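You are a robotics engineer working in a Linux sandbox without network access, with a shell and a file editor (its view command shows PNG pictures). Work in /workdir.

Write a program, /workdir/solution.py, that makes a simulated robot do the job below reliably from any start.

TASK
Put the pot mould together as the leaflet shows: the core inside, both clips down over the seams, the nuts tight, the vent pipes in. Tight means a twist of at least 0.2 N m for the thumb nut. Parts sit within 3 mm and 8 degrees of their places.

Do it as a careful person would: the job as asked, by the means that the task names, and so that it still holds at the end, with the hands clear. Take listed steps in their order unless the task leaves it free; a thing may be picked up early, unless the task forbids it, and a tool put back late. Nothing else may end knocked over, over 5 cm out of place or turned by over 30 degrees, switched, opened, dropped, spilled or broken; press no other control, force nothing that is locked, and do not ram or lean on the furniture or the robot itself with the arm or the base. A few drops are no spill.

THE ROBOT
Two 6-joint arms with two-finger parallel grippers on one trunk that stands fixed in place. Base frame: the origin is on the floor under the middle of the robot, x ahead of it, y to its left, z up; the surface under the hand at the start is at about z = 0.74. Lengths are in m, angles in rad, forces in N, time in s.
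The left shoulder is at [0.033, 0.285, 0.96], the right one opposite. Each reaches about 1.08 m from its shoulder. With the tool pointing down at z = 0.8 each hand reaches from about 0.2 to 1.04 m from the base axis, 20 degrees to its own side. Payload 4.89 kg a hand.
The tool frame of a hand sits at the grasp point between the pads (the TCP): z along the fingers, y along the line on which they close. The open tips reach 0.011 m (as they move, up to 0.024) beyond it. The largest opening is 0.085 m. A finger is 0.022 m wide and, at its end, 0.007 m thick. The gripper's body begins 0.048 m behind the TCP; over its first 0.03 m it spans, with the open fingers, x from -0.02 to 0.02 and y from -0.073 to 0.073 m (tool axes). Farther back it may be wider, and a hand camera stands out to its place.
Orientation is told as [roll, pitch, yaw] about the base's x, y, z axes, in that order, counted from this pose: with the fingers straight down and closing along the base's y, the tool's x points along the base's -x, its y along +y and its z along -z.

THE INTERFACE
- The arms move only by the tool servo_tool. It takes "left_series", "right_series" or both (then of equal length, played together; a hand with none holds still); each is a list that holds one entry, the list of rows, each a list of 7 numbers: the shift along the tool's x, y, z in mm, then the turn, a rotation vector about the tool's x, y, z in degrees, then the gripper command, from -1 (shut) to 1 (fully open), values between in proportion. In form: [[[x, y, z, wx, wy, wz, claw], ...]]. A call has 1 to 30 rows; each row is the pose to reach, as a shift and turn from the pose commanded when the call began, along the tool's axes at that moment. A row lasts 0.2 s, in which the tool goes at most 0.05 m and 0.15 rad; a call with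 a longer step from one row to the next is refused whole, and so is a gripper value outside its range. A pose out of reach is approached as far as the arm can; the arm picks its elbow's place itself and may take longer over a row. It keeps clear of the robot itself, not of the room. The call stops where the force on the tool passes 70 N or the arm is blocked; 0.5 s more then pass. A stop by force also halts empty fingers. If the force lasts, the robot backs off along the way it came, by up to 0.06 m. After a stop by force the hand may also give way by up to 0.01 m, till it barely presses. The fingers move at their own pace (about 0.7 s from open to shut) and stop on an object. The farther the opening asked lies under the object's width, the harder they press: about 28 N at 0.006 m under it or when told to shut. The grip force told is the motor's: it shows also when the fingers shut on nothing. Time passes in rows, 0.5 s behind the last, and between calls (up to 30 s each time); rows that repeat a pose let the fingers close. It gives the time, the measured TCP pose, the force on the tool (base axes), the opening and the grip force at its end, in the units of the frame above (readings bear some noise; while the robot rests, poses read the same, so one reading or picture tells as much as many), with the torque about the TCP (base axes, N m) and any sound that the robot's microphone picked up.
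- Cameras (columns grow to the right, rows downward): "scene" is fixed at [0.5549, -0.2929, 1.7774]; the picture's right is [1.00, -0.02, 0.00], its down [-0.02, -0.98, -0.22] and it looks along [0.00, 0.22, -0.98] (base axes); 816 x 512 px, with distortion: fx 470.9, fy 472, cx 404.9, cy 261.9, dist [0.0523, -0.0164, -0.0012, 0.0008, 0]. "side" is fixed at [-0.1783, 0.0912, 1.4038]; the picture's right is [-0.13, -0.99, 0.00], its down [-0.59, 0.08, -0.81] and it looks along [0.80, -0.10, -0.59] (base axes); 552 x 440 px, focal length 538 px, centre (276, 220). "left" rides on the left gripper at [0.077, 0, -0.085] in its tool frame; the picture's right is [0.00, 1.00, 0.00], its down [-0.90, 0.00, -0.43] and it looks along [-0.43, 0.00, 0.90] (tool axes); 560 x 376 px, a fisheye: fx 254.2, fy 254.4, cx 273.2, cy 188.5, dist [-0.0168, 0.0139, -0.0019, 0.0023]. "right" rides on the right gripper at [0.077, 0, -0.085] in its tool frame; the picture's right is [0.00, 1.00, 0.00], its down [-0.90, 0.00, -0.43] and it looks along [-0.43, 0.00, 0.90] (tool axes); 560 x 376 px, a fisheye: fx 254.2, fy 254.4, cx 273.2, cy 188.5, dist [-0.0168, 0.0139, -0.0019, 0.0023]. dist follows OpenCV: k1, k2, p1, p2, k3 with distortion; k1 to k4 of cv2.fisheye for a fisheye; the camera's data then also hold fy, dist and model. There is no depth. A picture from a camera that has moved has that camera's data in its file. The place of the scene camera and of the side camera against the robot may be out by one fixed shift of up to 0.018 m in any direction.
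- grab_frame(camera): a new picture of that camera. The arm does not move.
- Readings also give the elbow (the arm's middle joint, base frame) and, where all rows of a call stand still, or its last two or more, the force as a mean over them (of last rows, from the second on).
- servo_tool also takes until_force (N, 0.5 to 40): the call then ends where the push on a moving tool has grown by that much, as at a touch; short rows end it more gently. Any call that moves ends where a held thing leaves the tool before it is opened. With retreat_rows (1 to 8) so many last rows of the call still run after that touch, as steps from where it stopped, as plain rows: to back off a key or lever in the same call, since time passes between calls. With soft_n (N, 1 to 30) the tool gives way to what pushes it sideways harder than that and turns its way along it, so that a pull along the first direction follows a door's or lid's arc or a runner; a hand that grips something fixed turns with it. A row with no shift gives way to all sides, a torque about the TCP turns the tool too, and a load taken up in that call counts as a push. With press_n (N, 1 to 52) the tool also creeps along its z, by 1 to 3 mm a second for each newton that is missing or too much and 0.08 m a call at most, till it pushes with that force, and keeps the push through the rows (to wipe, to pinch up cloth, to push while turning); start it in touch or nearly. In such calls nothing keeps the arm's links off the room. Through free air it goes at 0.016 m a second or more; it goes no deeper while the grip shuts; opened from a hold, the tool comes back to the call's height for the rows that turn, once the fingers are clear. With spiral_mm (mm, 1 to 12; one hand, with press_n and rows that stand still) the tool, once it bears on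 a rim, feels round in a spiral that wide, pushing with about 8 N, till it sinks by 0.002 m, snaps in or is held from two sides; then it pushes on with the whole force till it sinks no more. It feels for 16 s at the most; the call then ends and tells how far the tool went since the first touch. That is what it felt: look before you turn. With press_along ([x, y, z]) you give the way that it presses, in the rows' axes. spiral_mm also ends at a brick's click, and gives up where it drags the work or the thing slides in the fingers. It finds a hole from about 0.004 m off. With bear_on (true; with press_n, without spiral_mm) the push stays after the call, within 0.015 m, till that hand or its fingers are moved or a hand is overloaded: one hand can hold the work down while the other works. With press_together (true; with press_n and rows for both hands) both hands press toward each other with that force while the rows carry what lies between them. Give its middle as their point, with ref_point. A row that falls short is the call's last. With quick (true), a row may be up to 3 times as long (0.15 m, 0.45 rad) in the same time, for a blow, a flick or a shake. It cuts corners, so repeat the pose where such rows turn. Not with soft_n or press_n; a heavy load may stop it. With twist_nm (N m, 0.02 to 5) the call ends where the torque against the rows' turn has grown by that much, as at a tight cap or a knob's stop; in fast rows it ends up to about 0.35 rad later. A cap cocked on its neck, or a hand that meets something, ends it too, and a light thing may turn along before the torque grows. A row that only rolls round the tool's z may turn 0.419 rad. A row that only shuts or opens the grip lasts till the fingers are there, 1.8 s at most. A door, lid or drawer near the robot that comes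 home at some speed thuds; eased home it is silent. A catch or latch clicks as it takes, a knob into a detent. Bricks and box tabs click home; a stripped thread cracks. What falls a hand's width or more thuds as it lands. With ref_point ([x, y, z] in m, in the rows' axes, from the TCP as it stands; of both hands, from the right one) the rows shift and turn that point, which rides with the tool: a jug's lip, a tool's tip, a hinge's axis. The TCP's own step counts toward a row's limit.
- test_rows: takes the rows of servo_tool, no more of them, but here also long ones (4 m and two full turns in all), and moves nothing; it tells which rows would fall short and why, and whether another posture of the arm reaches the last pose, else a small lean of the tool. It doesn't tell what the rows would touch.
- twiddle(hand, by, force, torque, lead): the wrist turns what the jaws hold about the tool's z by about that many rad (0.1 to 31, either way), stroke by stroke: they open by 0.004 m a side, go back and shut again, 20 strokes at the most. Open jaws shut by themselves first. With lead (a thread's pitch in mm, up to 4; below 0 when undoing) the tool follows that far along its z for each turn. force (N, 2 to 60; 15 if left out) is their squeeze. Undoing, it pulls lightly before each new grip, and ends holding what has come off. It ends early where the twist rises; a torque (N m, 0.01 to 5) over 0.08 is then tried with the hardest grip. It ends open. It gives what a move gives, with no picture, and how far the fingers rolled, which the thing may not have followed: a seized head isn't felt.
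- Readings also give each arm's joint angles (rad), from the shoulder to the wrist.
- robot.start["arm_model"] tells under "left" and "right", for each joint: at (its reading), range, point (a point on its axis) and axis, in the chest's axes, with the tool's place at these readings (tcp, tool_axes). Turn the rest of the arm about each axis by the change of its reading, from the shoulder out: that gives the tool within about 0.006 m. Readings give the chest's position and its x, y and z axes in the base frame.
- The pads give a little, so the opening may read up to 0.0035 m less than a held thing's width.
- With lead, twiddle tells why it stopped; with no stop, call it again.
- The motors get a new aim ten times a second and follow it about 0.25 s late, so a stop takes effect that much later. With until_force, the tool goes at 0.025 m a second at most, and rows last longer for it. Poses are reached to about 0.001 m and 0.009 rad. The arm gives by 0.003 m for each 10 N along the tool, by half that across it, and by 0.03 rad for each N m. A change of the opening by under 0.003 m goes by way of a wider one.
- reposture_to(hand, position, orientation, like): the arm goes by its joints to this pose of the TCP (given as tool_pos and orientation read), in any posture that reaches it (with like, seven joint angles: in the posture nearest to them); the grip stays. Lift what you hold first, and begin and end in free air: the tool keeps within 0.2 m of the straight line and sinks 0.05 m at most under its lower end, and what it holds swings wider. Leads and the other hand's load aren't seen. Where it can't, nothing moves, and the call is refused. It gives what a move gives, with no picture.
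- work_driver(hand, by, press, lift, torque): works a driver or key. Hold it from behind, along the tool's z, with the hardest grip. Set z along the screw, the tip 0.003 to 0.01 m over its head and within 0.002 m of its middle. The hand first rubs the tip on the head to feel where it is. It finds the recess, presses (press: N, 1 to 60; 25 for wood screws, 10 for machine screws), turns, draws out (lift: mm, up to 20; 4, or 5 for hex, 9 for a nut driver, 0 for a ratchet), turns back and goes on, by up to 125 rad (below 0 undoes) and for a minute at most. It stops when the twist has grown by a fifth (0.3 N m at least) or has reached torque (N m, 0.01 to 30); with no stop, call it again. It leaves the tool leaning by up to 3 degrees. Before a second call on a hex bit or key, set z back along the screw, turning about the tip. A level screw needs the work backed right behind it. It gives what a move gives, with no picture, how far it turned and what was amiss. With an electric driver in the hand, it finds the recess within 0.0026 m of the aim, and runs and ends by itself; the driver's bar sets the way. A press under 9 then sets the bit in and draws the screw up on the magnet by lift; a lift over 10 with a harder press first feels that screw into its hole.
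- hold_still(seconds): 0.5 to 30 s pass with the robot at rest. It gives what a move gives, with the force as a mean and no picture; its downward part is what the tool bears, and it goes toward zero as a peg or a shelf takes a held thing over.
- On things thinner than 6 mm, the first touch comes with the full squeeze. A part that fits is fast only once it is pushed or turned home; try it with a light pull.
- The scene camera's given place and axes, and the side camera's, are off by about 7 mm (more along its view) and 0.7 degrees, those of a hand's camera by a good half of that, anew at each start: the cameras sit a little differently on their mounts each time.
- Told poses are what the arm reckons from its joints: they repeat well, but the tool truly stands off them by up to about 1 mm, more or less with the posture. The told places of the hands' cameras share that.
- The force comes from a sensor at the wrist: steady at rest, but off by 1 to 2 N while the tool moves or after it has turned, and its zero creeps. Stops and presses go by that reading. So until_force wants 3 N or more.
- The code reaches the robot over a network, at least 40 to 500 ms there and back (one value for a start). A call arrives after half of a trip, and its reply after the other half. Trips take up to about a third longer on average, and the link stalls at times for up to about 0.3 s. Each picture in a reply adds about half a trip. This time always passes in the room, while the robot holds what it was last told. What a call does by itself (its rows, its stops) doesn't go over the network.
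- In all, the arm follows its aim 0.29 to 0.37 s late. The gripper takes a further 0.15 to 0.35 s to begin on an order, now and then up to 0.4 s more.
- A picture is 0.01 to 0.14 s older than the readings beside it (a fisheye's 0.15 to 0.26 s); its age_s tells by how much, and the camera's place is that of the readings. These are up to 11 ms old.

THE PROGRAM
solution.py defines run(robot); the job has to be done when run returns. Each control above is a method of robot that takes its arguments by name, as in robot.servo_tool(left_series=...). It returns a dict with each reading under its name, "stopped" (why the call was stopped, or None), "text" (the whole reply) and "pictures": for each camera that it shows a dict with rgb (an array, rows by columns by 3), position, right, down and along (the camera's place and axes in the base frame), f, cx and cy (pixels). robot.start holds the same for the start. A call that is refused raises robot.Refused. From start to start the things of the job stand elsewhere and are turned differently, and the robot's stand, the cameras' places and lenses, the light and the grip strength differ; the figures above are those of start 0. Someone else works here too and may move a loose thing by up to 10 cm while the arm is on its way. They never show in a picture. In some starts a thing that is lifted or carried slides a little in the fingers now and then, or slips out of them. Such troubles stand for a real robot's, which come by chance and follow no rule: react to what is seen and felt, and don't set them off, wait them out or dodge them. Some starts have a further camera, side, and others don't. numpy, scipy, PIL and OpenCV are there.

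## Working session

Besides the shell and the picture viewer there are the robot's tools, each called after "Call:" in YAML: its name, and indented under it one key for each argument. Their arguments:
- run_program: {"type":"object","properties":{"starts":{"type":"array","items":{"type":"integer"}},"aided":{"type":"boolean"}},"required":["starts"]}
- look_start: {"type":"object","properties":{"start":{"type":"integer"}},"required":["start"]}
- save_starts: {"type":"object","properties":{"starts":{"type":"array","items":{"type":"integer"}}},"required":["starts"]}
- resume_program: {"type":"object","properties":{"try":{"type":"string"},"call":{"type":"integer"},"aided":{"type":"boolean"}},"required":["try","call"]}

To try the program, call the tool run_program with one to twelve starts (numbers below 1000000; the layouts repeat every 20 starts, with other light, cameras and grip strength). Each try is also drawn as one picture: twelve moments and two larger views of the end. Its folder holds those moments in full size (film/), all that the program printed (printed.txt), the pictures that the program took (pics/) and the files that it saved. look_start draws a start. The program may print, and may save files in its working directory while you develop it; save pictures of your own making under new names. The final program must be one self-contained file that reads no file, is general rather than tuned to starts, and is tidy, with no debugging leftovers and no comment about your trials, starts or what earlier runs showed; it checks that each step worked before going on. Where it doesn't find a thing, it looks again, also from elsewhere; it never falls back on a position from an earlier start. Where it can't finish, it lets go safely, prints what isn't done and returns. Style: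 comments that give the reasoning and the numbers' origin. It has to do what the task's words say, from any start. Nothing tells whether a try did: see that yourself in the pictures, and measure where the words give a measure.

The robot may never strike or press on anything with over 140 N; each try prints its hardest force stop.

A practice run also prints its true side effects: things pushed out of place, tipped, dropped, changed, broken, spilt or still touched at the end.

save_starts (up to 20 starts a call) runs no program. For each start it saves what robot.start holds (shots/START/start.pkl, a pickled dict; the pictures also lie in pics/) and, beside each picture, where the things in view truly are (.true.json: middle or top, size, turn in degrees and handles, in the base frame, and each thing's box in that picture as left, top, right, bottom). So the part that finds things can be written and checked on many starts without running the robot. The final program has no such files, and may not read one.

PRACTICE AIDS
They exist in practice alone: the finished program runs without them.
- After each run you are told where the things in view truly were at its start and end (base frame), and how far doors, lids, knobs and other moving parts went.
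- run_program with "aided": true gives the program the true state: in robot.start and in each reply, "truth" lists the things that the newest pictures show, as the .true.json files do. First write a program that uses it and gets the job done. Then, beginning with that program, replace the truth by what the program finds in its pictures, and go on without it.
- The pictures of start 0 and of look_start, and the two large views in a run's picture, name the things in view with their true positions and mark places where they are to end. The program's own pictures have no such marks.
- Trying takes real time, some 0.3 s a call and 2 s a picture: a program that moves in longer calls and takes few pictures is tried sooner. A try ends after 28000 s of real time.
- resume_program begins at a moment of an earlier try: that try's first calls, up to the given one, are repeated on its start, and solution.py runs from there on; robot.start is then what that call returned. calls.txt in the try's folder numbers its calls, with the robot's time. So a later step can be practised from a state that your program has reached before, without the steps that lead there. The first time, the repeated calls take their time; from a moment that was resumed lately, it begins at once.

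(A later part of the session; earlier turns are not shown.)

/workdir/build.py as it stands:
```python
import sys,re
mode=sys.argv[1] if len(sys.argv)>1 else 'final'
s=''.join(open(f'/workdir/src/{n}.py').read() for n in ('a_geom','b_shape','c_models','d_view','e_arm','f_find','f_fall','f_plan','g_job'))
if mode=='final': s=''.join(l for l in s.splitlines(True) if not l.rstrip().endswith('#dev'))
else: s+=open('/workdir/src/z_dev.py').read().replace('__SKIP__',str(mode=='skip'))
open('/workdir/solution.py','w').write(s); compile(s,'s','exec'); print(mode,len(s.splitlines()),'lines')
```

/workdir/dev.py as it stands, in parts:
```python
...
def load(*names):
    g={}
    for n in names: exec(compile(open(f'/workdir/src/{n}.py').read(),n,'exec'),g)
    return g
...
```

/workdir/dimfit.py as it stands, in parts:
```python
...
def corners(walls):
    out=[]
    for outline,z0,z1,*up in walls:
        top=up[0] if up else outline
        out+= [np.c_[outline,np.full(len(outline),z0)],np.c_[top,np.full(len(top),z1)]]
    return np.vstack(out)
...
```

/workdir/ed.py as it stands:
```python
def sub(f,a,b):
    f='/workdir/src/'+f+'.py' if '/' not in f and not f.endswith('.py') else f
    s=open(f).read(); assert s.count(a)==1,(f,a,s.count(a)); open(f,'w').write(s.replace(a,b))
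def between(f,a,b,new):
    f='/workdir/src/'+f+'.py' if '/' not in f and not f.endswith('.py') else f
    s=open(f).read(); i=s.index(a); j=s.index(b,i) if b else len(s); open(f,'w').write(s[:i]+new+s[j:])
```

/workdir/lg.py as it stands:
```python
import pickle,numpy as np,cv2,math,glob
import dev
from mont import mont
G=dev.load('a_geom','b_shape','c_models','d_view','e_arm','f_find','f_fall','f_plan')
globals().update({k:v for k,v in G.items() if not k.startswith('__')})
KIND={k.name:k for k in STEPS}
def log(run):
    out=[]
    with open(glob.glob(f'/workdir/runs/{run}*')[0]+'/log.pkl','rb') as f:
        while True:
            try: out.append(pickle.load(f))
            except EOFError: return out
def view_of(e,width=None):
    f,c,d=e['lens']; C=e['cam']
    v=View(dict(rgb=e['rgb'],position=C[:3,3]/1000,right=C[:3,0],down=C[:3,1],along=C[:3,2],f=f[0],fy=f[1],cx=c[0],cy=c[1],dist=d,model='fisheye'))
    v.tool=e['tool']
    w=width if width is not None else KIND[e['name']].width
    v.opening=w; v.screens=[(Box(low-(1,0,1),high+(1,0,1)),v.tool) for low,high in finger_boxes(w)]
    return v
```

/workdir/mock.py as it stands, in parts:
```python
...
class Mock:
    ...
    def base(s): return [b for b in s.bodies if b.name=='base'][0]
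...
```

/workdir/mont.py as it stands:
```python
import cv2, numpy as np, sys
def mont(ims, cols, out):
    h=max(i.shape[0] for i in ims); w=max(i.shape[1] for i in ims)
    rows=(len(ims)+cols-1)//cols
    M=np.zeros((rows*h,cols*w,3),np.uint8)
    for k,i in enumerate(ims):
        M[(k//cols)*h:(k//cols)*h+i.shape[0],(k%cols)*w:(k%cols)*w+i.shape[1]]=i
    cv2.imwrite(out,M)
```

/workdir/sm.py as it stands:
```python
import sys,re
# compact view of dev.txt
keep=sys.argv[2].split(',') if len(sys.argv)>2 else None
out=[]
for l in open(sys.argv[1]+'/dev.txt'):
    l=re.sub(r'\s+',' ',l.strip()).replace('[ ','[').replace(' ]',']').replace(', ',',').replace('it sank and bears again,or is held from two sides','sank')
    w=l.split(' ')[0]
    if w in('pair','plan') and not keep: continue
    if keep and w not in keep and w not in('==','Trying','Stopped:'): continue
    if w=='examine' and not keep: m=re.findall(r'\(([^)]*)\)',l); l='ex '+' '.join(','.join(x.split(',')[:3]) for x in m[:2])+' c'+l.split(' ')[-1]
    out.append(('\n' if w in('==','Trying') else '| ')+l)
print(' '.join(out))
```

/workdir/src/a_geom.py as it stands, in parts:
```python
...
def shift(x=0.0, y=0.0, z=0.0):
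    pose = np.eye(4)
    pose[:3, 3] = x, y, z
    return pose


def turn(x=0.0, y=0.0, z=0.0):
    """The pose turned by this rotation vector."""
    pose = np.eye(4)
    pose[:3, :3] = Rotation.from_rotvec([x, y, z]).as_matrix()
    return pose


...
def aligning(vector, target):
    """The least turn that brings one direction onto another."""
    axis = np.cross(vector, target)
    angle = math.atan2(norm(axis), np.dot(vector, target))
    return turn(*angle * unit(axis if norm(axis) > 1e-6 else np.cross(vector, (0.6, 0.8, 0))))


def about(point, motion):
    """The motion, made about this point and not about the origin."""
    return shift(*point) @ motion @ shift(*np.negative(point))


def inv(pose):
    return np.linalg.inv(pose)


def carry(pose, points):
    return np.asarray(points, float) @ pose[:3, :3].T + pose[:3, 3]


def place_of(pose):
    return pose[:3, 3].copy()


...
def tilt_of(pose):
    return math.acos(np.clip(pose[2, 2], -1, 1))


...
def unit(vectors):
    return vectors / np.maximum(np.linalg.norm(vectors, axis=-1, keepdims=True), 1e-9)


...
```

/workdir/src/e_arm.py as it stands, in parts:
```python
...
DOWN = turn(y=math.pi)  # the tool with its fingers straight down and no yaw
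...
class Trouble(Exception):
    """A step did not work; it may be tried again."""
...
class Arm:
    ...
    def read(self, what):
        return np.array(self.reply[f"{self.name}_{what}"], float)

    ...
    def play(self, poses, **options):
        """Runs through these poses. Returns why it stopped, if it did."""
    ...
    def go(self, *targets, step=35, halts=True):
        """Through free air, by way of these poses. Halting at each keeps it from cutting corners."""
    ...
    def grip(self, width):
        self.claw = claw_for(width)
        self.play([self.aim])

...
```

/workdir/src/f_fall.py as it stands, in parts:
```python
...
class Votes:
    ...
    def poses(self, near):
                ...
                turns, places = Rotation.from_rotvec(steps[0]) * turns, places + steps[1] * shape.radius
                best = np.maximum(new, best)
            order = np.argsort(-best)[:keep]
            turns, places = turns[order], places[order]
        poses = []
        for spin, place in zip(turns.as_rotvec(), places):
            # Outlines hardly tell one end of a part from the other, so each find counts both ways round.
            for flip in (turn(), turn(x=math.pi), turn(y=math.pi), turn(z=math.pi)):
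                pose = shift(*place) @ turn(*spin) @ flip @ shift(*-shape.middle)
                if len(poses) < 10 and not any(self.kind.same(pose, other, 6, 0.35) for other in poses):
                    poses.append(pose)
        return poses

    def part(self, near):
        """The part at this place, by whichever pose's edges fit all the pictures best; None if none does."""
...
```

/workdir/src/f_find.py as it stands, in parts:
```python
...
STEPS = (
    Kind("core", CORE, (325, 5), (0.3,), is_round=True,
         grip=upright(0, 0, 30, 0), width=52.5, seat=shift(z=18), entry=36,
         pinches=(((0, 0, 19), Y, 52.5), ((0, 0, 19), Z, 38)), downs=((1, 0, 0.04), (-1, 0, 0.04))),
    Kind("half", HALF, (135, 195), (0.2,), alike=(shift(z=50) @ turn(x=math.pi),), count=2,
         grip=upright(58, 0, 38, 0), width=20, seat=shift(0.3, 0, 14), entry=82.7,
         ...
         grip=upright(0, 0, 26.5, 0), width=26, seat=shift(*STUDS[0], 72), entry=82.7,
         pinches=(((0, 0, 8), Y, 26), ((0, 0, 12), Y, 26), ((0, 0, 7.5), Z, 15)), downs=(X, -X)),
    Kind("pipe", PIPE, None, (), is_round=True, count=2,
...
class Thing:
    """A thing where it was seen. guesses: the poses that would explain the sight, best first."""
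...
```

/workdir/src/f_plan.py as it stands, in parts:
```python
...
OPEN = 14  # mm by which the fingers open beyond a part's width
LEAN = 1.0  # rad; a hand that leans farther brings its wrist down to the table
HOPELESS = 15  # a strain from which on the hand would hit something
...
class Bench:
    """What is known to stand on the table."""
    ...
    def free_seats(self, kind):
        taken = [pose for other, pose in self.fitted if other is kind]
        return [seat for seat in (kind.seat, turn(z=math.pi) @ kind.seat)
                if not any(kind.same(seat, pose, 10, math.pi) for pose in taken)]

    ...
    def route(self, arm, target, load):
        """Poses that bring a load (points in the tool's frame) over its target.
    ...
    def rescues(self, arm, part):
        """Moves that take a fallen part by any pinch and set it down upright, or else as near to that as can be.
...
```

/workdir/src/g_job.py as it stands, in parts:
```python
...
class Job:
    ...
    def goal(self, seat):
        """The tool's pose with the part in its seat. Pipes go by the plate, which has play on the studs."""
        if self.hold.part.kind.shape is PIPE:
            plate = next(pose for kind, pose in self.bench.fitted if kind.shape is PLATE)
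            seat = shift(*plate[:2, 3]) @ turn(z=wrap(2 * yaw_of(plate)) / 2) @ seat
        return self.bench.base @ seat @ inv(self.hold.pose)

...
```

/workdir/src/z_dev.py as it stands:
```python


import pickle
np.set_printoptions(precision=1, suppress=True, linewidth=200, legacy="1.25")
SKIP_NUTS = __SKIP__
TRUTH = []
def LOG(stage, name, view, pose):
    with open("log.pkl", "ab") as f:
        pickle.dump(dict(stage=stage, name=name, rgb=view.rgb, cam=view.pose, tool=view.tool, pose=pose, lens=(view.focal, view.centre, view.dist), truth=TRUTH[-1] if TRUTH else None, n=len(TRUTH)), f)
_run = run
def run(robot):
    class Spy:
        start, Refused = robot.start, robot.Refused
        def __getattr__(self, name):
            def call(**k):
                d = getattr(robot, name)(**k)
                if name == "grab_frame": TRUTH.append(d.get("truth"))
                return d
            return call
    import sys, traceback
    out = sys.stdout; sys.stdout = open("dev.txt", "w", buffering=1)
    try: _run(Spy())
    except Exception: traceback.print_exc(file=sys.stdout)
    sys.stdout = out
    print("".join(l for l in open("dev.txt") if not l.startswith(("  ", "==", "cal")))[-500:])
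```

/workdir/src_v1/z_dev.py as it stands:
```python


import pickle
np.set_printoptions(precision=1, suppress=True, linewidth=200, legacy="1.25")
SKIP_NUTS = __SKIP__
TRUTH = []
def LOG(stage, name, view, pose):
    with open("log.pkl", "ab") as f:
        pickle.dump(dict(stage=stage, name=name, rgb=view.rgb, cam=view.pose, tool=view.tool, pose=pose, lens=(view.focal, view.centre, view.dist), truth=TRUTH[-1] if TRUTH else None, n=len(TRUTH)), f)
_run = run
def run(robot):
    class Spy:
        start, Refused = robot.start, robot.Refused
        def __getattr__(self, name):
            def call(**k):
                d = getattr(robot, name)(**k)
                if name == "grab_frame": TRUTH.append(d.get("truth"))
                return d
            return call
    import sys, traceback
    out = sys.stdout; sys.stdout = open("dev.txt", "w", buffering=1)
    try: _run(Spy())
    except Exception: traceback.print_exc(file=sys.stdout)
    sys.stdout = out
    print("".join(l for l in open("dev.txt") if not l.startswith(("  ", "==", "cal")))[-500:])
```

```bash
cd /workdir && cut -c1-170 /tmp/m8.txt | grep -v "^   \(base\|held\|in hand\|press\|high\|examine\|plan\|down\|peak\|twiddle\)" | tail -70
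```

```text
   move seat [ 0.  0. 32.] 21.5 leans 0 0
   spiral [-0.1  0.2 34.1] None
   spiral [-0.2  0.4 26.7] None
   spiral [-0.2  0.5 16.1] None
   spiral [-0.2  0.2 38.6] None
   spiral [-0.3  0.3 29.6] None
   spiral [-0.3  0.5 22.2] None
   spiral [-0.2  0.2 40.2] None
   spiral [-0.3  0.3 32.6] None
   spiral [-0.3  0.5 25.2] None
   spiral [-0.3  0.1 32.6] None
   spiral [-0.3  0.3 25.2] None
   spiral [-0.4  0.5 14.6] None
Trying again: the clip does not go into its place.
== clip t 916
   lies [(4.88, 0.8, 1), (3.26, 0.56, 179)] [369.2 155.5 760.5]
   move seat [ 0.  0. 32.] 21.5 leans 0 0
   after [ 0.   1.1  1.  -0. ] 0.94 1.0
== clip t 986
   MOCK DROP clip [-1. -0. -0.] [ -63. -113.] 0 [ 380.8 -150.2  751. ]
Trying again: the part slipped out of the fingers.
== clip t 1018
   lies [(5.26, 0.93, 90), (4.83, 0.82, 90)] [ 380.8 -150.2  751.4]
   move (array([370. , 155.1, 740. ]), 0) [21.5  0.  26.4] 14.8 leans 37 52
== clip t 1094
   lies [(5.04, 0.83, 0), (3.37, 0.58, 180)] [369.7 155.4 760.4]
   move seat [ 0.  0. 32.] 21.5 leans 0 0
   after [-0.1 -0.3  0.5  0. ] 0.69 0.71
== plate t 1175
   MOCK DROP plate [0. 0. 1.] [ -6. 122.] 0 [417.7  88.6 755. ]
Trying again: the part slipped out of the fingers.
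== plate t 1204
   lies [(6.15, 0.93, 180), (4.83, 0.73, 179), (4.61, 0.63, 0)] [417.6  88.5 755.4]
   move (array([370. , 155.1, 770. ]), 180) [60.   0.  -3.5] 26 leans 0 0
== plate t 1267
   lies [(6.02, 0.91, 180), (4.47, 0.61, 0), (4.46, 0.61, 0)] [369.9 155.2 755.6]
   move (array([590.9, 173.1, 770. ]), 180) [-60.    0.   -3.5] 26 leans 0 0
== plate t 1333
   lies [(6.12, 0.92, 180), (4.54, 0.62, 0), (4.54, 0.62, 0)] [590.9 173.  755.4]
   move (array([590.9, 173. , 770. ]), 180) [-60.    0.   -3.5] 26 leans 0 0
== plate t 1393
   lies [(6.12, 0.92, 180), (4.54, 0.62, 0), (4.54, 0.62, 0)] [590.9 172.9 755.4]
   move (array([590.9, 172.9, 770. ]), 180) [-60.    0.   -3.5] 26 leans 0 0
== plate t 1453
   lies [(6.1, 0.92, 180), (4.55, 0.62, 0), (4.55, 0.62, 0)] [590.9 172.9 755.4]
   move (array([590.9, 173.1, 770. ]), 180) [-60.    0.   -3.5] 26 leans 0 0
== plate t 1514
   lies [(6.06, 0.92, 180), (4.54, 0.62, 0), (4.54, 0.62, 0)] [590.8 173.1 755.4]
   move (array([590.9, 173.1, 770. ]), 180) [-60.    0.   -3.5] 26 leans 0 0
== plate t 1570
   lies [(6.11, 0.92, 180), (4.55, 0.62, 0), (4.55, 0.62, 0)] [590.9 173.  755.4]
   move (array([590.9, 173.1, 770. ]), 180) [-60.    0.   -3.5] 26 leans 0 0
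== plate t 1632
   lies [(6.08, 0.92, 180), (4.56, 0.62, 0), (4.56, 0.62, 0)] [590.8 173.1 755.4]
   move (array([590.8, 173.1, 770. ]), 180) [-60.    0.   -3.5] 26 leans 0 0
== plate t 1690
   lies [(6.08, 0.92, 180), (4.54, 0.62, 0), (4.53, 0.62, 0)] [590.8 173.  755.4]
   move (array([590.9, 173.1, 770. ]), 180) [-60.    0.   -3.5] 26 leans 0 0
== plate t 1747
   lies [(6.1, 0.92, 180), (4.54, 0.62, 0), (4.54, 0.62, 0)] [590.9 173.  755.4]
   move (array([590.9, 173.1, 770. ]), 180) [-60.    0.   -3.5] 26 leans 0 0
== plate t 1808
   lies [(6.08, 0.92, 180), (6.06, 0.91, 180), (4.55, 0.62, 0)] [590.8 173.1 755.4]
   move (array([590.8, 173.1, 770. ]), 180) [-60.    0.   -3.5] 26 leans 0 0
Stopped: a plate could not be fitted. Not done: plate, nut, pipe.
MOCK t 1872 crashes [] [('core', (0, 0, 18), 1.0), ('half', (0, 0, 14), 1.0), ('clip', (1, 57, 14), 1.0), ('half', (1, 0, 14), 1.0), ('clip', (1, -57, 14), 1.0), ('plate'

real	4m46.487s
user	4m32.002s
sys	0m10.945s
```

```bash
cd /workdir && python3 - <<'E'
from ed import *
sub('f_plan','LEAN = 1.0  # rad;','LEAN = 1.06  # rad;')
sub('f_fall','''                pose = shift(*place) @ turn(*spin) @ flip @ shift(*-shape.middle)
''','''                pose = shift(*place) @ turn(*spin) @ shift(*-shape.middle) @ about(np.median(shape.skin, 0), flip)
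''')
s=open('src/z_dev.py').read()
s=s.replace('_run = run\n','''DROP = __DROP__
if DROP:
    _insert, _fit_part, _state = Job.insert, Job.fit_part, {}
    def fit_part(self, *a):
        _state.setdefault("dice", np.random.default_rng(int(abs(self.bench.base[:2, 3].sum()) * 1000)))
        _state["due"] = _state["dice"].random() < DROP
        _fit_part(self, *a)
    def insert(self, seat, wary):
        if _state["due"]:
            _state["due"] = False
            path = self.bench.route(self.arm, self.goal(seat), carry(self.hold.pose, self.hold.part.kind.shape.outside[::3]))
            f = _state["dice"].uniform(0.35, 1)
            n = max(2, int(len(path) * f))
            self.arm.go(*path[:n], step=20, halts=False)
            print("   INJECT", round(f, 2), place_of(inv(self.bench.base) @ self.arm.aim @ self.hold.pose))
            self.arm.grip(self.hold.width + 8)
            self.arm.play([self.arm.aim] * 4)
            raise Trouble("injected drop")
        _insert(self, seat, wary)
    Job.insert, Job.fit_part = insert, fit_part
_run = run
''')
s=s.replace('''                if name == "grab_frame": TRUTH.append(d.get("truth"))
''','''                if name == "grab_frame": TRUTH.append(d.get("truth"))
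''').replace('''    print("".join(l for l in open("dev.txt") if not l.startswith(("  ", "==", "cal")))[-500:])''','''    print("".join(l for l in open("dev.txt") if not l.startswith(("  ", "==", "cal")) and "injected" not in l)[-500:])''')
open('src/z_dev.py','w').write(s)
sub('build.py',"replace('__SKIP__',str(mode=='skip'))","replace('__SKIP__',str(mode=='skip')).replace('__DROP__',sys.argv[2] if len(sys.argv)>2 else '0')")
E
python3 build.py skip 1
cat > t_plan.py <<'E'
import pickle,time,sys
from lg import *
np.set_printoptions(precision=1,suppress=True,legacy='1.25')
class R: start=pickle.load(open('/workdir/shots/3/start.pkl','rb'))
arm=Arm(R,'left'); b=Bench(); b.base=shift(570,0,740)@turn(z=.4); b.homes=[np.array([400,170.]),np.array([600,250.])]
for k in STEPS:
    for d in [(0,0,1),*k.downs][:5]:
        d=unit(np.array(d,float))
        if k.name=='plate' and d[2]<.9 or k.name=='pipe' and d[2]>.9: continue
        for yaw in (0,1.3):
            L=aligning(d,-Z); P=shift(420,120,740)@turn(z=yaw)@shift(*-carry(L,k.shape.middle)[:2],(k.shape.corners@d).max())@L
            P=min((P@a for a in k.alike),key=tilt_of)
            if k.is_round: P=P@turn(z=math.atan2(P[2,1],P[2,0]))
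            th=Thing(k,[P]); th.studied=True; t=time.time(); m=next(b.rescues(arm,th),None)
            print(k.name,d,yaw,'tilt',round(math.degrees(tilt_of(P))),'->',m and (round(math.degrees(tilt_of(m.rest))),place_of(m.grip),m.width,round(math.degrees(tilt_of(P@m.grip@DOWN))),round(math.degrees(tilt_of(m.rest@m.grip@DOWN)))),round(time.time()-t,1))
    if k.name!='pipe': b.fitted+=[(k,s) for s in b.free_seats(k)[:k.count]]
E
python3 t_plan.py 2>&1 | sed 's/array//'
```

```text
skip 1710 lines
core [0. 0. 1.] 0 tilt 180 -> (92, ([-7.1,  0. , 11.9]), 52.5, 45, 43) 1.5
core [0. 0. 1.] 1.3 tilt 180 -> (92, ([-7.1,  0. , 11.9]), 52.5, 45, 43) 1.1
core [1. 0. 0.] 0 tilt 92 -> (0, ([ 7.1, -0. , 26.1]), 52.5, 47, 45) 0.8
core [1. 0. 0.] 1.3 tilt 92 -> (0, ([ 7.1,  0. , 26.1]), 52.5, 47, 45) 0.7
core [-1.  0.  0.] 0 tilt 92 -> (0, ([ 7.1, -0. , 26.1]), 52.5, 47, 45) 0.8
core [-1.  0.  0.] 1.3 tilt 92 -> (0, ([ 7.1,  0. , 26.1]), 52.5, 47, 45) 0.7
half [0. 0. 1.] 0 tilt 0 -> (0, ([ 28.8, -24.2,  50. ]), 7.5, 0, 0) 3.8
half [0. 0. 1.] 1.3 tilt 0 -> (0, ([58. ,  0. , 47.8]), 20, 0, 0) 3.7
half [-1. -0. -0.] 0 tilt 90 -> (0, ([63.5,  0. , 45.5]), 20, 45, 45) 0.7
half [-1. -0. -0.] 1.3 tilt 90 -> (0, ([63.5,  0. , 45.5]), 20, 45, 45) 0.9
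half [0.6 0.8 0. ] 0 tilt 90 -> (0, ([26.2, 27.3, 48.9]), 7.5, 60, 30) 0.4
half [0.6 0.8 0. ] 1.3 tilt 90 -> (0, ([24.2, 29.6, 54.7]), 7.5, 45, 45) 0.3
half [ 0.6 -0.8  0. ] 0 tilt 90 -> (0, ([ 26.2, -27.3,  48.9]), 7.5, 60, 30) 0.3
half [ 0.6 -0.8  0. ] 1.3 tilt 90 -> (0, ([ 26.2, -27.3,  48.9]), 7.5, 60, 30) 0.3
clip [0. 0. 1.] 0 tilt 0 -> (0, ([-0. ,  0. , 27.8]), 21.5, 0, 0) 3.8
clip [0. 0. 1.] 1.3 tilt 0 -> (0, ([-0.,  0., 28.]), 14.8, 0, 0) 3.7
clip [1. 0. 0.] 0 tilt 90 -> (0, ([-15.5,   0. ,  29.9]), 14.8, 45, 45) 0.3
clip [1. 0. 0.] 1.3 tilt 90 -> (0, ([-15.5,   0. ,  29.9]), 14.8, 45, 45) 0.3
clip [-1. -0. -0.] 0 tilt 90 -> (0, ([17.6,  0. , 25.5]), 14.8, 30, 60) 0.3
clip [-1. -0. -0.] 1.3 tilt 90 -> (0, ([17.6,  0. , 25.5]), 14.8, 30, 60) 0.3
clip [0. 1. 0.] 0 tilt 90 -> (0, ([  0. , -17.2,  29.2]), 21.5, 52, 38) 0.2
clip [0. 1. 0.] 1.3 tilt 90 -> (0, ([  0. , -18.2,  26.9]), 21.5, 45, 45) 0.2
clip [-0. -1. -0.] 0 tilt 90 -> (0, ([-0. , 15.8, 31.4]), 21.5, 60, 30) 0.2
clip [-0. -1. -0.] 1.3 tilt 90 -> (0, ([-0. , 18.2, 26.9]), 21.5, 45, 45) 0.2
plate [0. 0. 1.] 0 tilt 180 -> (70, ([-73.9,   0. ,  -6.7]), 26, 53, 58) 0.6
plate [0. 0. 1.] 1.3 tilt 180 -> (70, ([-73.9,   0. ,  -6.7]), 26, 53, 58) 0.6
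plate [0. 0. 1.] 0 tilt 180 -> (70, ([-73.9,   0. ,  -6.7]), 26, 53, 58) 0.6
plate [0. 0. 1.] 1.3 tilt 180 -> (70, ([-73.9,   0. ,  -6.7]), 26, 53, 58) 0.9
nut [0. 0. 1.] 0 tilt 180 -> None 1.2
nut [0. 0. 1.] 1.3 tilt 180 -> None 1.0
nut [1. 0. 0.] 0 tilt 90 -> (0, ([12.5,  0. , 28.3]), 26, 52, 38) 0.5
nut [1. 0. 0.] 1.3 tilt 90 -> (0, ([14.5,  0. , 26.5]), 26, 45, 45) 0.7
nut [-1. -0. -0.] 0 tilt 90 -> (0, ([14.5,  0. , 26.5]), 26, 45, 45) 0.5
nut [-1. -0. -0.] 1.3 tilt 90 -> (0, ([14.5,  0. , 26.5]), 26, 45, 45) 0.5
pipe [1. 0. 0.] 0 tilt 90 -> (0, ([20.5,  0. , 41.2]), 11.6, 45, 45) 0.8
pipe [1. 0. 0.] 1.3 tilt 90 -> (0, ([20.5, -0. , 41.2]), 11.6, 45, 45) 0.8
pipe [-1. -0. -0.] 0 tilt 90 -> (0, ([20.5,  0. , 41.2]), 11.6, 45, 45) 0.8
pipe [-1. -0. -0.] 1.3 tilt 90 -> (0, ([20.5, -0. , 41.2]), 11.6, 45, 45) 0.9
```

```bash
cd /workdir && python3 - <<'E'
from ed import *
sub('f_find',"pinches=(((0, 0, 8), Y, 26), ((0, 0, 12), Y, 26), ((0, 0, 7.5), Z, 15))","pinches=[*(((0, 0, z), Y, 26) for z in (5.5, 8, 12)), ((0, 0, 7.5), Z, 15)]")
E
python3 t_plan.py 2>&1 | sed 's/array//' | grep nut; python3 build.py skip 1
```

```text
nut [0. 0. 1.] 0 tilt 180 -> (90, ([-10.3,   0. , -12.3]), 26, 30, 60) 1.2
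nut [0. 0. 1.] 1.3 tilt 180 -> (90, ([ 10.3,  -0. , -12.3]), 26, 30, 60) 2.1
nut [1. 0. 0.] 0 tilt 90 -> (0, ([12.5,  0. , 28.3]), 26, 52, 38) 0.9
nut [1. 0. 0.] 1.3 tilt 90 -> (0, ([14.5,  0. , 26.5]), 26, 45, 45) 0.6
nut [-1. -0. -0.] 0 tilt 90 -> (0, ([14.5,  0. , 26.5]), 26, 45, 45) 0.8
nut [-1. -0. -0.] 1.3 tilt 90 -> (0, ([14.5,  0. , 26.5]), 26, 45, 45) 0.7
skip 1710 lines
```

Call:
run_program:
  starts: [52,53,54]
  aided: true

```text
start 52: the program ran to its end; ended at 990 s after 462 calls; force stops 0; side effects: none; picture: runs/011_start52/film.png
truly, at the start (base frame, m): mould base middle [0.514, 0.091, 0.781], turned 80.0 degrees; mould core middle [0.405, 0.253, 0.759], turned 70.0 degrees; mould half middle [0.359, 0.384, 0.765], turned -15.0 degrees; seam clip middle [0.549, 0.307, 0.76], turned 0.0 degrees; mould half middle [0.534, 0.391, 0.765], turned 81.0 degrees; seam clip middle [0.34, 0.157, 0.76], turned -131.0 degrees; pouring plate middle [0.557, -0.231, 0.755], turned 20.0 degrees; vent pipe middle [0.353, -0.021, 0.778], turned 63.0 degrees; vent pipe middle [0.328, -0.071, 0.778], turned 63.0 degrees; thumb nut middle [0.61, -0.082, 0.747], turned 173.0 degrees; thumb nut middle [0.34, 0.095, 0.747], turned 140.0 degrees; pipe rack middle [0.34, -0.046, 0.75], turned -117.0 degrees; leaflet middle [0.76, 0.151, 0.873], turned -88.0 degrees; teal mailer left inner wall middle [0.407, -0.351, 0.741], turned to 0.0 degrees (shut 90.0, open 0.0)
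truly, at the end (base frame, m): mould base middle [0.514, 0.091, 0.781], turned 80.0 degrees; mould core middle [0.514, 0.091, 0.777], turned 99.0 degrees; mould half middle [0.536, 0.395, 0.765], turned 138.0 degrees; seam clip middle [0.582, 0.291, 0.76], turned 34.0 degrees; mould half middle [0.52, 0.126, 0.779], turned 80.0 degrees; seam clip middle [0.34, 0.157, 0.76], turned -131.0 degrees; pouring plate middle [0.557, -0.231, 0.755], turned 20.0 degrees; vent pipe middle [0.353, -0.021, 0.778], turned 63.0 degrees; vent pipe middle [0.328, -0.071, 0.778], turned 63.0 degrees; thumb nut middle [0.61, -0.082, 0.747], turned 173.0 degrees; thumb nut middle [0.34, 0.095, 0.747], turned 140.0 degrees; teal mailer front wall middle [0.319, -0.55, 0.741], turned to 0.0 degrees (shut 90.0, open 0.0); teal mailer right front ear middle [0.32, -0.67, 0.741], turned to -0.0 degrees (shut 90.0, open 0.0); teal mailer middle [0.407, -0.55, 0.741], turned -90.0 degrees; teal mailer right outer wall middle [0.407, -0.68, 0.741], turned to -0.0 degrees (shut 90.0, open 0.0); teal mailer right wall top middle [0.407, -0.715, 0.741], turned to 0.0 degrees (shut 90.0, open 0.0)
truly, parts that move: teal mailer left inner wall turns from 90 (shut) to 0 (open) degrees: 0 at the start, 0 to 0 on the way, 0 at the end; teal mailer front wall turns from 90 (shut) to 0 (open) degrees: 0 at the start, 0 to 0 on the way, 0 at the end; teal mailer right front ear turns from 90 (shut) to 0 (open) degrees: -0 at the start, -0 to -0 on the way, -0 at the end; teal mailer right outer wall turns from 90 (shut) to 0 (open) degrees: -0 at the start, -0 to -0 on the way, -0 at the end; teal mailer right wall top turns from 90 (shut) to 0 (open) degrees: 0 at the start, 0 to 0 on the way, 0 at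 the end
Trying again: the half does not stand as it seemed to.
Stopped: a half could not be fitted. Not done: half, clip, plate, nut, pipe.

start 53: the program ran to its end; ended at 2017 s after 877 calls; force stops 0; side effects: none; picture: runs/011_start53/film.png
truly, at the start (base frame, m): mould base middle [0.401, 0.008, 0.781], turned 95.0 degrees; mould core middle [0.543, 0.157, 0.759], turned -23.0 degrees; mould half middle [0.392, 0.182, 0.765], turned -80.0 degrees; seam clip middle [0.293, 0.232, 0.76], turned 114.0 degrees; mould half middle [0.385, 0.309, 0.765], turned -77.0 degrees; seam clip middle [0.291, 0.147, 0.76], turned -51.0 degrees; pouring plate middle [0.56, -0.203, 0.755], turned 93.0 degrees; vent pipe middle [0.43, -0.157, 0.778], turned 91.0 degrees; vent pipe middle [0.43, -0.213, 0.778], turned 91.0 degrees; thumb nut middle [0.287, -0.015, 0.747], turned -10.0 degrees; thumb nut middle [0.294, -0.16, 0.747], turned -92.0 degrees; pipe rack middle [0.43, -0.185, 0.75], turned -89.0 degrees; teal mailer left inner wall middle [0.407, -0.401, 0.741], turned to 0.0 degrees (shut 90.0, open 0.0); teal mailer left wall top middle [0.407, -0.435, 0.741], turned to 0.0 degrees (shut 90.0, open 0.0); teal mailer left back ear middle [0.494, -0.48, 0.741], turned to 0.0 degrees (shut 90.0, open 0.0); leaflet middle [0.787, 0.021, 0.873], turned -92.0 degrees
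truly, at the end (base frame, m): mould base middle [0.401, 0.008, 0.781], turned 95.0 degrees; mould core middle [0.401, 0.009, 0.777], turned -53.0 degrees; mould half middle [0.404, -0.027, 0.779], turned -84.0 degrees; seam clip middle [0.459, 0.014, 0.774], turned -85.0 degrees; mould half middle [0.398, 0.044, 0.779], turned 96.0 degrees; seam clip middle [0.345, 0.003, 0.774], turned 96.0 degrees; pouring plate middle [0.401, 0.009, 0.819], turned 95.0 degrees; vent pipe middle [0.372, 0.006, 0.83], turned 156.0 degrees; vent pipe middle [0.432, 0.012, 0.83], turned 95.0 degrees; thumb nut middle [0.396, 0.068, 0.827], turned -124.0 degrees; thumb nut middle [0.406, -0.052, 0.827], turned -42.0 degrees; teal mailer front wall middle [0.319, -0.6, 0.741], turned to 0.0 degrees (shut 90.0, open 0.0); teal mailer left front ear middle [0.32, -0.48, 0.741], turned to -0.0 degrees (shut 90.0, open 0.0); teal mailer right front ear middle [0.32, -0.72, 0.741], turned to -0.0 degrees (shut 90.0, open 0.0); teal mailer middle [0.407, -0.6, 0.741], turned -90.0 degrees; teal mailer left outer wall middle [0.407, -0.47, 0.741], turned to 0.0 degrees (shut 90.0, open 0.0)
truly, parts that move: teal mailer left inner wall turns from 90 (shut) to 0 (open) degrees: 0 at the start, 0 to 0 on the way, 0 at the end; teal mailer left wall top turns from 90 (shut) to 0 (open) degrees: 0 at the start, 0 to 0 on the way, 0 at the end; teal mailer left back ear turns from 90 (shut) to 0 (open) degrees: 0 at the start, 0 to 0 on the way, 0 at the end; teal mailer front wall turns from 90 (shut) to 0 (open) degrees: 0 at the start, 0 to 0 on the way, 0 at the end; teal mailer left front ear turns from 90 (shut) to 0 (open) degrees: -0 at the start, -0 to -0 on the way, -0 at the end;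 teal mailer right front ear turns from 90 (shut) to 0 (open) degrees: -0 at the start, -0 to -0 on the way, -0 at the end; teal mailer left outer wall turns from 90 (shut) to 0 (open) degrees: 0 at the start, 0 to 0 on the way, 0 at the end; teal mailer left lid wing turns from 90 (shut) to 0 (open) degrees: 0 at the start, 0 to 0 on the way, 0 at the end
Trying again: the nut lies where the fingers cannot take it.
Trying again: the fingers met something on their way to the nut.
Trying again: the right hand did not arrive: it fell short.

start 54: the program ran to its end; ended at 1791 s after 786 calls; force stops 0; side effects: none; picture: runs/011_start54/film.png
truly, at the start (base frame, m): mould base middle [0.509, 0.009, 0.781], turned -88.0 degrees; mould core middle [0.364, 0.068, 0.759], turned -81.0 degrees; mould half middle [0.416, 0.254, 0.765], turned -118.0 degrees; seam clip middle [0.587, 0.152, 0.76], turned 63.0 degrees; mould half middle [0.668, 0.309, 0.765], turned 119.0 degrees; seam clip middle [0.399, -0.104, 0.76], turned -66.0 degrees; pouring plate middle [0.613, -0.197, 0.755], turned 84.0 degrees; vent pipe middle [0.428, -0.162, 0.778], turned 97.0 degrees; vent pipe middle [0.435, -0.218, 0.778], turned 97.0 degrees; thumb nut middle [0.359, -0.029, 0.747], turned -84.0 degrees; thumb nut middle [0.441, -0.277, 0.747], turned -67.0 degrees; teal mailer left lid wing middle [0.632, -0.54, 0.741], turned to 0.0 degrees (shut 90.0, open 0.0); teal mailer left back ear middle [0.544, -0.53, 0.741], turned to 0.0 degrees (shut 90.0, open 0.0); teal mailer left inner wall middle [0.457, -0.451, 0.741], turned to 0.0 degrees (shut 90.0, open 0.0); teal mailer left wall top middle [0.457, -0.485, 0.741], turned to 0.0 degrees (shut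 90.0, open 0.0); leaflet middle [0.891, -0.65, 0.873], turned -90.0 degrees
truly, at the end (base frame, m): mould base middle [0.509, 0.009, 0.781], turned -88.0 degrees; mould core middle [0.509, 0.009, 0.777], turned -133.0 degrees; mould half middle [0.508, 0.045, 0.779], turned 91.0 degrees; seam clip middle [0.452, 0.008, 0.774], turned 91.0 degrees; mould half middle [0.509, -0.027, 0.779], turned -89.0 degrees; seam clip middle [0.565, 0.011, 0.774], turned -88.0 degrees; pouring plate middle [0.509, 0.009, 0.819], turned -89.0 degrees; vent pipe middle [0.539, 0.011, 0.83], turned -115.0 degrees; vent pipe middle [0.479, 0.009, 0.83], turned 93.0 degrees; thumb nut middle [0.507, 0.069, 0.827], turned 79.0 degrees; thumb nut middle [0.51, -0.051, 0.827], turned -18.0 degrees; teal mailer front wall middle [0.37, -0.65, 0.741], turned to 0.0 degrees (shut 90.0, open 0.0); teal mailer left front ear middle [0.371, -0.53, 0.741], turned to -0.0 degrees (shut 90.0, open 0.0); teal mailer middle [0.457, -0.65, 0.741], turned -90.0 degrees; teal mailer right front ear middle [0.371, -0.77, 0.741], turned to -0.0 degrees (shut 90.0, open 0.0); teal mailer left outer wall middle [0.457, -0.52, 0.741], turned to 0.0 degrees (shut 90.0, open 0.0)
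truly, parts that move: teal mailer left lid wing turns from 90 (shut) to 0 (open) degrees: 0 at the start, 0 to 0 on the way, 0 at the end; teal mailer left back ear turns from 90 (shut) to 0 (open) degrees: 0 at the start, 0 to 0 on the way, 0 at the end; teal mailer left inner wall turns from 90 (shut) to 0 (open) degrees: 0 at the start, 0 to 0 on the way, 0 at the end; teal mailer left wall top turns from 90 (shut) to 0 (open) degrees: 0 at the start, 0 to 0 on the way, 0 at the end; teal mailer front wall turns from 90 (shut) to 0 (open) degrees: 0 at the start, 0 to 0 on the way, 0 at the end; teal mailer left front ear turns from 90 (shut) to 0 (open) degrees: -0 at the start, -0 to -0 on the way, -0 at the end; teal mailer right front ear turns from 90 (shut) to 0 (open) degrees: -0 at the start, -0 to -0 on the way, -0 at the end; teal mailer left outer wall turns from 90 (shut) to 0 (open) degrees: 0 at the start, 0 to 0 on the way, 0 at the end
ive: it fell short.
Trying again: the right hand did not arrive: it fell short.
Trying again: the right hand did not arrive: it fell short.
Trying again: the right hand did not arrive: it fell short.
Trying again: the right hand did not arrive: it fell short.
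Trying again: the right hand did not arrive: it fell short.
Trying again: the right hand did not arrive: it fell short.
Trying again: the right hand did not arrive: it fell short.
Trying again: the right hand did not arrive: it fell short.
```

```bash
cd /workdir; grep -l mailer shots/*/pics/*.true.json | cut -d/ -f2 | sort -un | tr '\n' ' '; echo; for r in 52 53 54; do echo "#### $r"; python3 sm.py runs/011_start$r INJECT,lies,move,after,audit,spiral | sed -E 's/array//g; s/Trying again: injected drop. //' | cut -c1-330; done
```

```text
1 2 3 4 5 6 7 8 9 10 11 13 14 15 16 18 19 
#### 52

== core t 60 | INJECT 0.6 [66.1 63.7 42.] 

== core t 89 | lies [(4.69,0.85,0),(2.65,0.49,175)] [462.7 166.4 773.5] | move seat [0. 0. 30.] 52.5 leans 0 0 | after [0.1 0.5 0.7 0.] 0.89 1.0 
== half t 164 | INJECT 0.4 [204.3 52.3 63.7] 

== half t 192 | lies [(6.37,0.94,180),(6.25,0.94,0),(6.25,0.94,0)] [528. 286.1 765.] | move seat [58. 0. 38.] 20 leans 0 0 | after [0.2 -0.3 0.1 0.] 0.9 1.0 
== half t 262 
Trying again: the half does not stand as it seemed to. 
== half t 277 | lies [(5.76,0.86,180),(5.74,0.86,0),(2.03,0.33,8)] [356.2 297.3 764.5] | move seat [58. 0. 38.] 20 leans 0 0 | INJECT 0.73 [67.7 82.6 97.1] 

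== half t 344 | lies [(6.38,0.94,180),(6.14,0.94,0),(6.14,0.94,0)] [425.4 223.5 764.6] | move (([560.6,367.6,740.]),0) [28.8 -24.2 50.] 7.5 leans 0 0 
== half t 417 | lies [(6.43,0.94,180),(6.19,0.94,0),(6.12,0.93,0)] [534.1 392.4 764.8] | move (([560.7,368.1,740.]),0) [28.8 -24.2 50.] 7.5 leans 0 0 
== half t 480 | lies [(6.42,0.94,180),(6.2,0.94,0),(6.19,0.94,0)] [534.2 392.3 764.9] | move (([560.7,368. ,740.]),0) [28.8 -24.2 50.] 7.5 leans 0 0 
== half t 543 | lies [(6.42,0.94,180),(6.18,0.94,0),(6.17,0.93,0)] [534.3 392.3 764.9] | move (([560.9,368. ,740.]),0) [28.8 -24.2 50.] 7.5 leans 0 0 
== half t 606 | lies [(5.94,0.87,180),(5.93,0.87,180),(5.74,0.87,0)] [534.4 392.5 764.9] | move (([560.9,368.2,740.]),0) [28.8 -24.2 50.] 7.5 leans 0 0 
== half t 670 | lies [(6.13,0.93,0),(6.12,0.93,0),(1.44,0.25,178)] [534.7 392.9 764.9] | move (([561.2,368.6,740.]),0) [28.8 -24.2 50.] 7.5 leans 0 0 
== half t 734 | lies [(6.46,0.94,180),(6.45,0.94,180),(6.21,0.94,0)] [534.6 393.2 764.7] | move (([561.2,368.9,740.]),0) [28.8 -24.2 50.] 7.5 leans 0 0 
== half t 798 | lies [(6.18,0.91,180),(5.97,0.9,0),(1.68,0.27,8)] [534.8 393.4 764.8] | move (([561.3,369.1,740.]),0) [28.8 -24.2 50.] 7.5 leans 0 0 
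== half t 860 | lies [(6.44,0.94,180),(6.28,0.95,0),(6.27,0.95,0)] [535.3 394. 764.8] | move (([561.9,369.7,740.]),0) [28.8 -24.2 50.] 7.5 leans 0 0 
== half t 924 | lies [(6.22,0.92,180),(5.97,0.91,0),(5.97,0.91,0)] [536.2 394.1 764.8] | move (([562.7,369.8,740.]),0) [28.8 -24.2 50.] 7.5 leans 0 0 | Stopped: a half could not be fitted. Not done: half,clip,plate,nut,pipe.
#### 53

== core t 66 | INJECT 0.5 [78.5 -144.4 24.] 

== core t 97 | lies [(4.78,0.87,0),(2.72,0.5,175)] [536.4 97.4 759.6] | move seat [0. 0. 30.] 52.5 leans 0 0 | after [-0.4 0.1 1. -0.] 0.85 1.0 
== half t 182 | INJECT 0.44 [200.7 46.7 74.] 

== half t 216 | lies [(5.6,0.81,94),(5.59,0.81,94),(5.39,0.8,86)] [343.2 200.3 793.3] | move (([578.2,146. ,740.]),0) [61.9 0. 46.8] 20 leans 56 30 
== half t 302 | lies [(6.23,0.91,180),(6.09,0.91,0),(6.09,0.91,0)] [545.1 157.5 765.1] | move seat [58. 0. 38.] 20 leans 0 0 | spiral [1.2 -1.6 0.2] ank and bears again,or is held from two side | after [0.5 -0.4 0.2 0.] 0.91 0.98 
== half t 391 | INJECT 0.44 [69.1 -98. 87.9] 

== half t 425 | lies [(5.82,0.85,180),(5.57,0.85,0),(1.48,0.25,2)] [513.5 59.6 764.9] | move seat [58. 0. 38.] 20 leans 0 0 | spiral [0.9 -1.2 0.5] ank and bears again,or is held from two side | after [-0. 0.1 -0.2 0.] 0.94 0.63 
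== clip t 513 | INJECT 0.61 [62.1 73.3 47.6] 

== clip t 547 | lies [(3.26,0.71,89),(2.42,0.56,91),(1.59,0.44,88)] [289.2 47.2 747.4] | move (([564.2,159.8,747.4]),90) [-0. 17.8 20.] 21.5 leans 1 0 
== clip t 624 | lies [(0.08,0.06,128),(0.07,0.06,29),(0.07,0.08,139)] [385.1 38.1 772.9] | lies [(2.7,0.56,90),(2.67,0.56,90),(1.98,0.56,90)] [544.9 157.6 747.5] | move (([544.9,157.6,740.]),0) [-0. 21.3 36.3] 21.5 leans 37 52 
== clip t 723 | lies [(4.61,0.81,0),(2.48,0.45,179)] [545.7 157.8 760.4] | move seat [0. 0. 32.] 21.5 leans 0 0 | after [-0.6 -0. -0.4 0.] 0.96 0.96 
== clip t 804 | INJECT 0.63 [90. -0. 106.8] 

== clip t 839 | lies [(4.67,0.86,90),(3.75,0.79,90),(1.92,0.41,91)] [383.7 318.4 747.2] | move (([391.8,182.2,740.]),0) [0. -17.2 29.2] 21.5 leans 52 37 
== clip t 915 | lies [(4.56,0.81,1),(2.17,0.43,173)] [393.5 182. 760.] | move seat [0. 0. 32.] 21.5 leans 0 0 | after [-0.7 0.8 -0.6 0.] 0.91 1.0 
== plate t 989 | INJECT 0.36 [-157. -97.9 44.] 

== plate t 1027 | lies [(6.1,0.85,0),(6.1,0.85,0),(6.09,0.85,0)] [516.7 -137. 754.6] | move seat [0. 0. 34.] 36 leans 0 0 | spiral [-0.1 -0.8 3.6] ank and bears again,or is held from two side | spiral [-0.4 -0.6 -1.1] ank and bears again,or is held from two side | after [-1. 0. 1.2 0.] 0.71 0.97 
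== nut t 1121 | INJECT 0.94 [-66.5 8.1 106.6] 

== nut t 1153 | lies [(4.53,0.81,179),(4.0,0.79,1)] [285.8 -52.3 747.5] 
Trying again: the nut lies where the fingers cannot take it. 
== nut t 1206 | lies [(4.44,0.88,0),(3.1,0.6,26),(2.94,0.52,178)] [289.5 -14.1 746.9] | move seat [0. 0. 26.5] 26 leans 0 0 
Trying again: the fingers met something on their way to the nut. 
== nut t 1271 | lies [(4.27,0.84,0),(3.97,0.78,5),(2.92,0.52,178)] [289.5 -14.3 747.1] | move (([315.1,188.1,740.]),0) [0. -0. 29.5] 26 leans 0 0 
== nut t 1364 
Trying again: the right hand did not arrive: it fell short. 
== nut t 1370 | lies [(4.57,0.91,1),(4.52,0.89,1),(4.5,0.89,1)] [313.1 188.8 747.5] | move seat [0. 0. 26.5] 26 leans 0 0 | after [-0.1 0.3 0.2 -0.] 0.86 0.88 
== nut t 1444 | INJECT 0.72 [-53.8 69.3 78.3] 

== nut t 1489 | lies [(4.31,0.81,180),(3.72,0.78,2)] [340.1 -53.4 761.5] | move (([532.8,-152.3,753.]),90) [-10.3 0. -12.3] 26 leans 30 60 
== nut t 1572 | lies [(4.43,0.86,89),(2.06,0.43,86)] [530.5 -158.8 753.4] | move (([562.4,-201.6,740.]),0) [14.5 0. 26.5] 26 leans 44 45 
== nut t 1646 | lies [(4.29,0.84,1),(4.29,0.84,1),(4.21,0.83,1)] [563.5 -199.6 747.] | move seat [0. 0. 26.5] 26 leans 0 0 | spiral [-0.8 0.3 -1.2] ank and bears again,or is held from two side | after [0.2 -0.6 0.2 -0.] 0.74 0.92 
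== pipe t 1733 | INJECT 0.37 [-157. -98.6 43.9] 

== pipe t 1764 | lies [(4.47,0.91,0),(3.62,0.73,180)] [515.6 -137.1 765.6] | move seat [0. 0. 57.] 12 leans 0 0 | after [0.1 1.1 -0.3 0.] 0.89 0.81 
== pipe t 1847 | INJECT 0.96 [-18.9 36.1 117.9] 

== pipe t 1879 | lies [(1.2,0.39,20),(1.02,0.29,158),(0.99,0.3,20)] [367.8 -11.5 773.1] | lies [(4.28,0.88,89),(3.43,0.78,90)] [262.4 -34.9 745.1] | move seat [22.2 0. 35.6] 11.6 leans 29 60 | after [-1. -1. 0.6 -0.] 0.91 0.99 | audit 0.86 | audit 0.91
#### 54

== core t 62 | INJECT 0.5 [35.5 81.5 42.1] 

== core t 91 | lies [(4.45,0.82,23),(2.63,0.49,152)] [420.1 41.7 768.4] | move (([363.5,67.2,740.]),0) [-0. 0. 23.1] 52.5 leans 23 0 
Trying again: the fingers did not close on the core. 
== core t 162 | lies [(4.93,0.89,0),(2.7,0.49,174)] [369. 120.1 759.6] | move seat [0. 0. 30.] 52.5 leans 0 0 | after [-0. -0.1 0.9 -0.] 0.83 1.0 
== half t 243 | INJECT 0.36 [218.4 38.7 38.8] 

== half t 271 | lies [(6.3,0.92,180),(6.06,0.92,0),(1.87,0.3,6)] [417.6 214.6 764.3] | move seat [58. 0. 38.] 20 leans 0 0 | after [-0.1 -0.6 0.2 0.] 0.91 0.98 
== half t 350 | INJECT 0.78 [6.7 -121.9 88.1] 

== half t 385 | lies [(6.08,0.89,169),(6.06,0.89,11),(6.06,0.89,11)] [613.8 -14.9 771.5] | move (([658.8,275.8,740.]),0) [28.8 24.2 50.] 7.5 leans 11 0 
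== half t 459 | lies [(5.99,0.89,180),(5.99,0.88,180),(5.98,0.89,0)] [635.1 248.2 764.6] | move seat [58. 0. 38.] 20 leans 0 0 | spiral [-1.1 0. -0.3] ank and bears again,or is held from two side | after [0.3 0.6 -0.4 -0.] 0.89 0.62 
== clip t 546 | INJECT 0.59 [127.3 46. 38.1] 

== clip t 574 | lies [(4.97,0.83,180),(3.27,0.57,0)] [459.6 135.3 760.1] | move seat [0. 0. 32.] 21.5 leans 0 0 | after [0.3 -0.6 -0.3 -0.] 0.95 0.97 
== clip t 647 | INJECT 0.61 [-66.6 72.7 37.9] 

== clip t 682 | lies [(5.11,0.85,0),(1.93,0.36,171)] [440.9 -57.4 773.9] | move seat [0. 0. 32.] 21.5 leans 0 0 | after [0. 0.8 -0.4 0.] 0.76 0.61 
== plate t 759 | INJECT 0.82 [-47.8 -22.1 106.7] 

== plate t 789 | lies [(5.84,0.82,22),(5.82,0.82,22),(5.82,0.82,22)] [575.2 -72. 780.9] | move (([611.8,-197.8,740.]),0) [-0. 0. 34.6] 36 leans 22 0 
== plate t 862 | lies [(6.2,0.86,0),(6.18,0.86,0),(6.14,0.94,180)] [612.2 -197.9 754.8] | move seat [0. 0. 34.] 36 leans 0 0 | spiral [0.5 1.8 -0.3] ank and bears again,or is held from two side | after [-0.3 0.9 0.9 0.] 0.69 0.96 
== nut t 940 | INJECT 0.74 [-165.3 29.1 88.9] 

== nut t 972 | lies [(4.33,0.79,180),(3.84,0.78,1)] [525.7 -137.8 747.5] | move (([606.3,-192.7,753.]),90) [13.8 0. -10.2] 26 leans 52 38 
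Trying again: the right hand did not arrive: it fell short. 
== nut t 1022 | lies [(4.28,0.78,179),(3.78,0.77,1)] [525.8 -137.7 747.4] | move (([606.,-193.,753.]),90) [-13.8 0. -10.2] 26 leans 53 38 
== nut t 1093 | lies [(4.27,0.82,90),(2.01,0.41,89)] [625.7 -182.2 753.] | move (([583.5,-156.7,753.]),90) [13.5 0. 8.] 26 leans 0 0 
== nut t 1176 | lies [(4.3,0.81,89),(2.29,0.46,82)] [590.4 -153.5 753.5] | move (([611.8,-197.8,740.]),0) [14.5 -0. 26.5] 26 leans 44 45 
== nut t 1245 | lies [(4.2,0.85,1),(2.91,0.52,179)] [612.6 -198.6 747.4] | move seat [0. 0. 26.5] 26 leans 0 0 | after [-0.3 -0.5 0.5 -0.] 0.89 0.87 
== nut t 1318 | INJECT 0.92 [59.6 41.3 106.7] 

== nut t 1348 | lies [(3.9,0.9,1),(2.65,0.54,180),(2.27,0.51,39)] [478.3 70.6 761.5] | move (([611.8,-197.8,740.]),0) [-10.3 0. 29.8] 26 leans 31 30 
== nut t 1447 | lies [(4.47,0.88,1),(4.46,0.89,1),(4.41,0.87,1)] [611.7 -197.6 747.2] | move seat [0. 0. 26.5] 26 leans 0 0 | after [0.2 -0.1 0. -0.] 0.85 0.88 
== pipe t 1523 | INJECT 0.9 [-20.8 36.1 117.9] 

== pipe t 1553 | lies [(4.27,0.87,90),(3.41,0.75,90)] [351. -3.8 745.8] | move seat [20.5 0. 41.2] 11.6 leans 45 45 | after [0.5 0.4 -0.2 0.] 0.9 1.0 
== pipe t 1636 
Trying again: the right hand did not arrive: it fell short. 
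== pipe t 1641 
Trying again: the right hand did not arrive: it fell short. 
== pipe t 1644 
Trying again: the right hand did not arrive: it fell short. 
== pipe t 1645 
Trying again: the right hand did not arrive: it fell short. 
== pipe t 1646 
Trying again: the right hand did not arrive: it fell short. 
== pipe t 1647 
Trying again: the right hand did not arrive: it fell short. 
== pipe t 1648 
Trying again: the right hand did not arrive: it fell short. 
== pipe t 1649 
Trying again: the right hand did not arrive: it fell short. 
== pipe t 1650 
Trying again: the right hand did not arrive: it fell short. 
== pipe t 1651 
Trying again: the right hand did not arrive: it fell short. 
== pipe t 1652 | INJECT 0.56 [-112. 54. 43.9] 

== pipe t 1686 | lies [(4.65,0.95,0),(3.93,0.77,180)] [455.9 -104.9 765.9] | move seat [0. 0. 57.] 12 leans 0 0 | after [-0.4 -0.5 -0. 0.] 0.74 0.91 | audit 0.92 | audit 0.99
```

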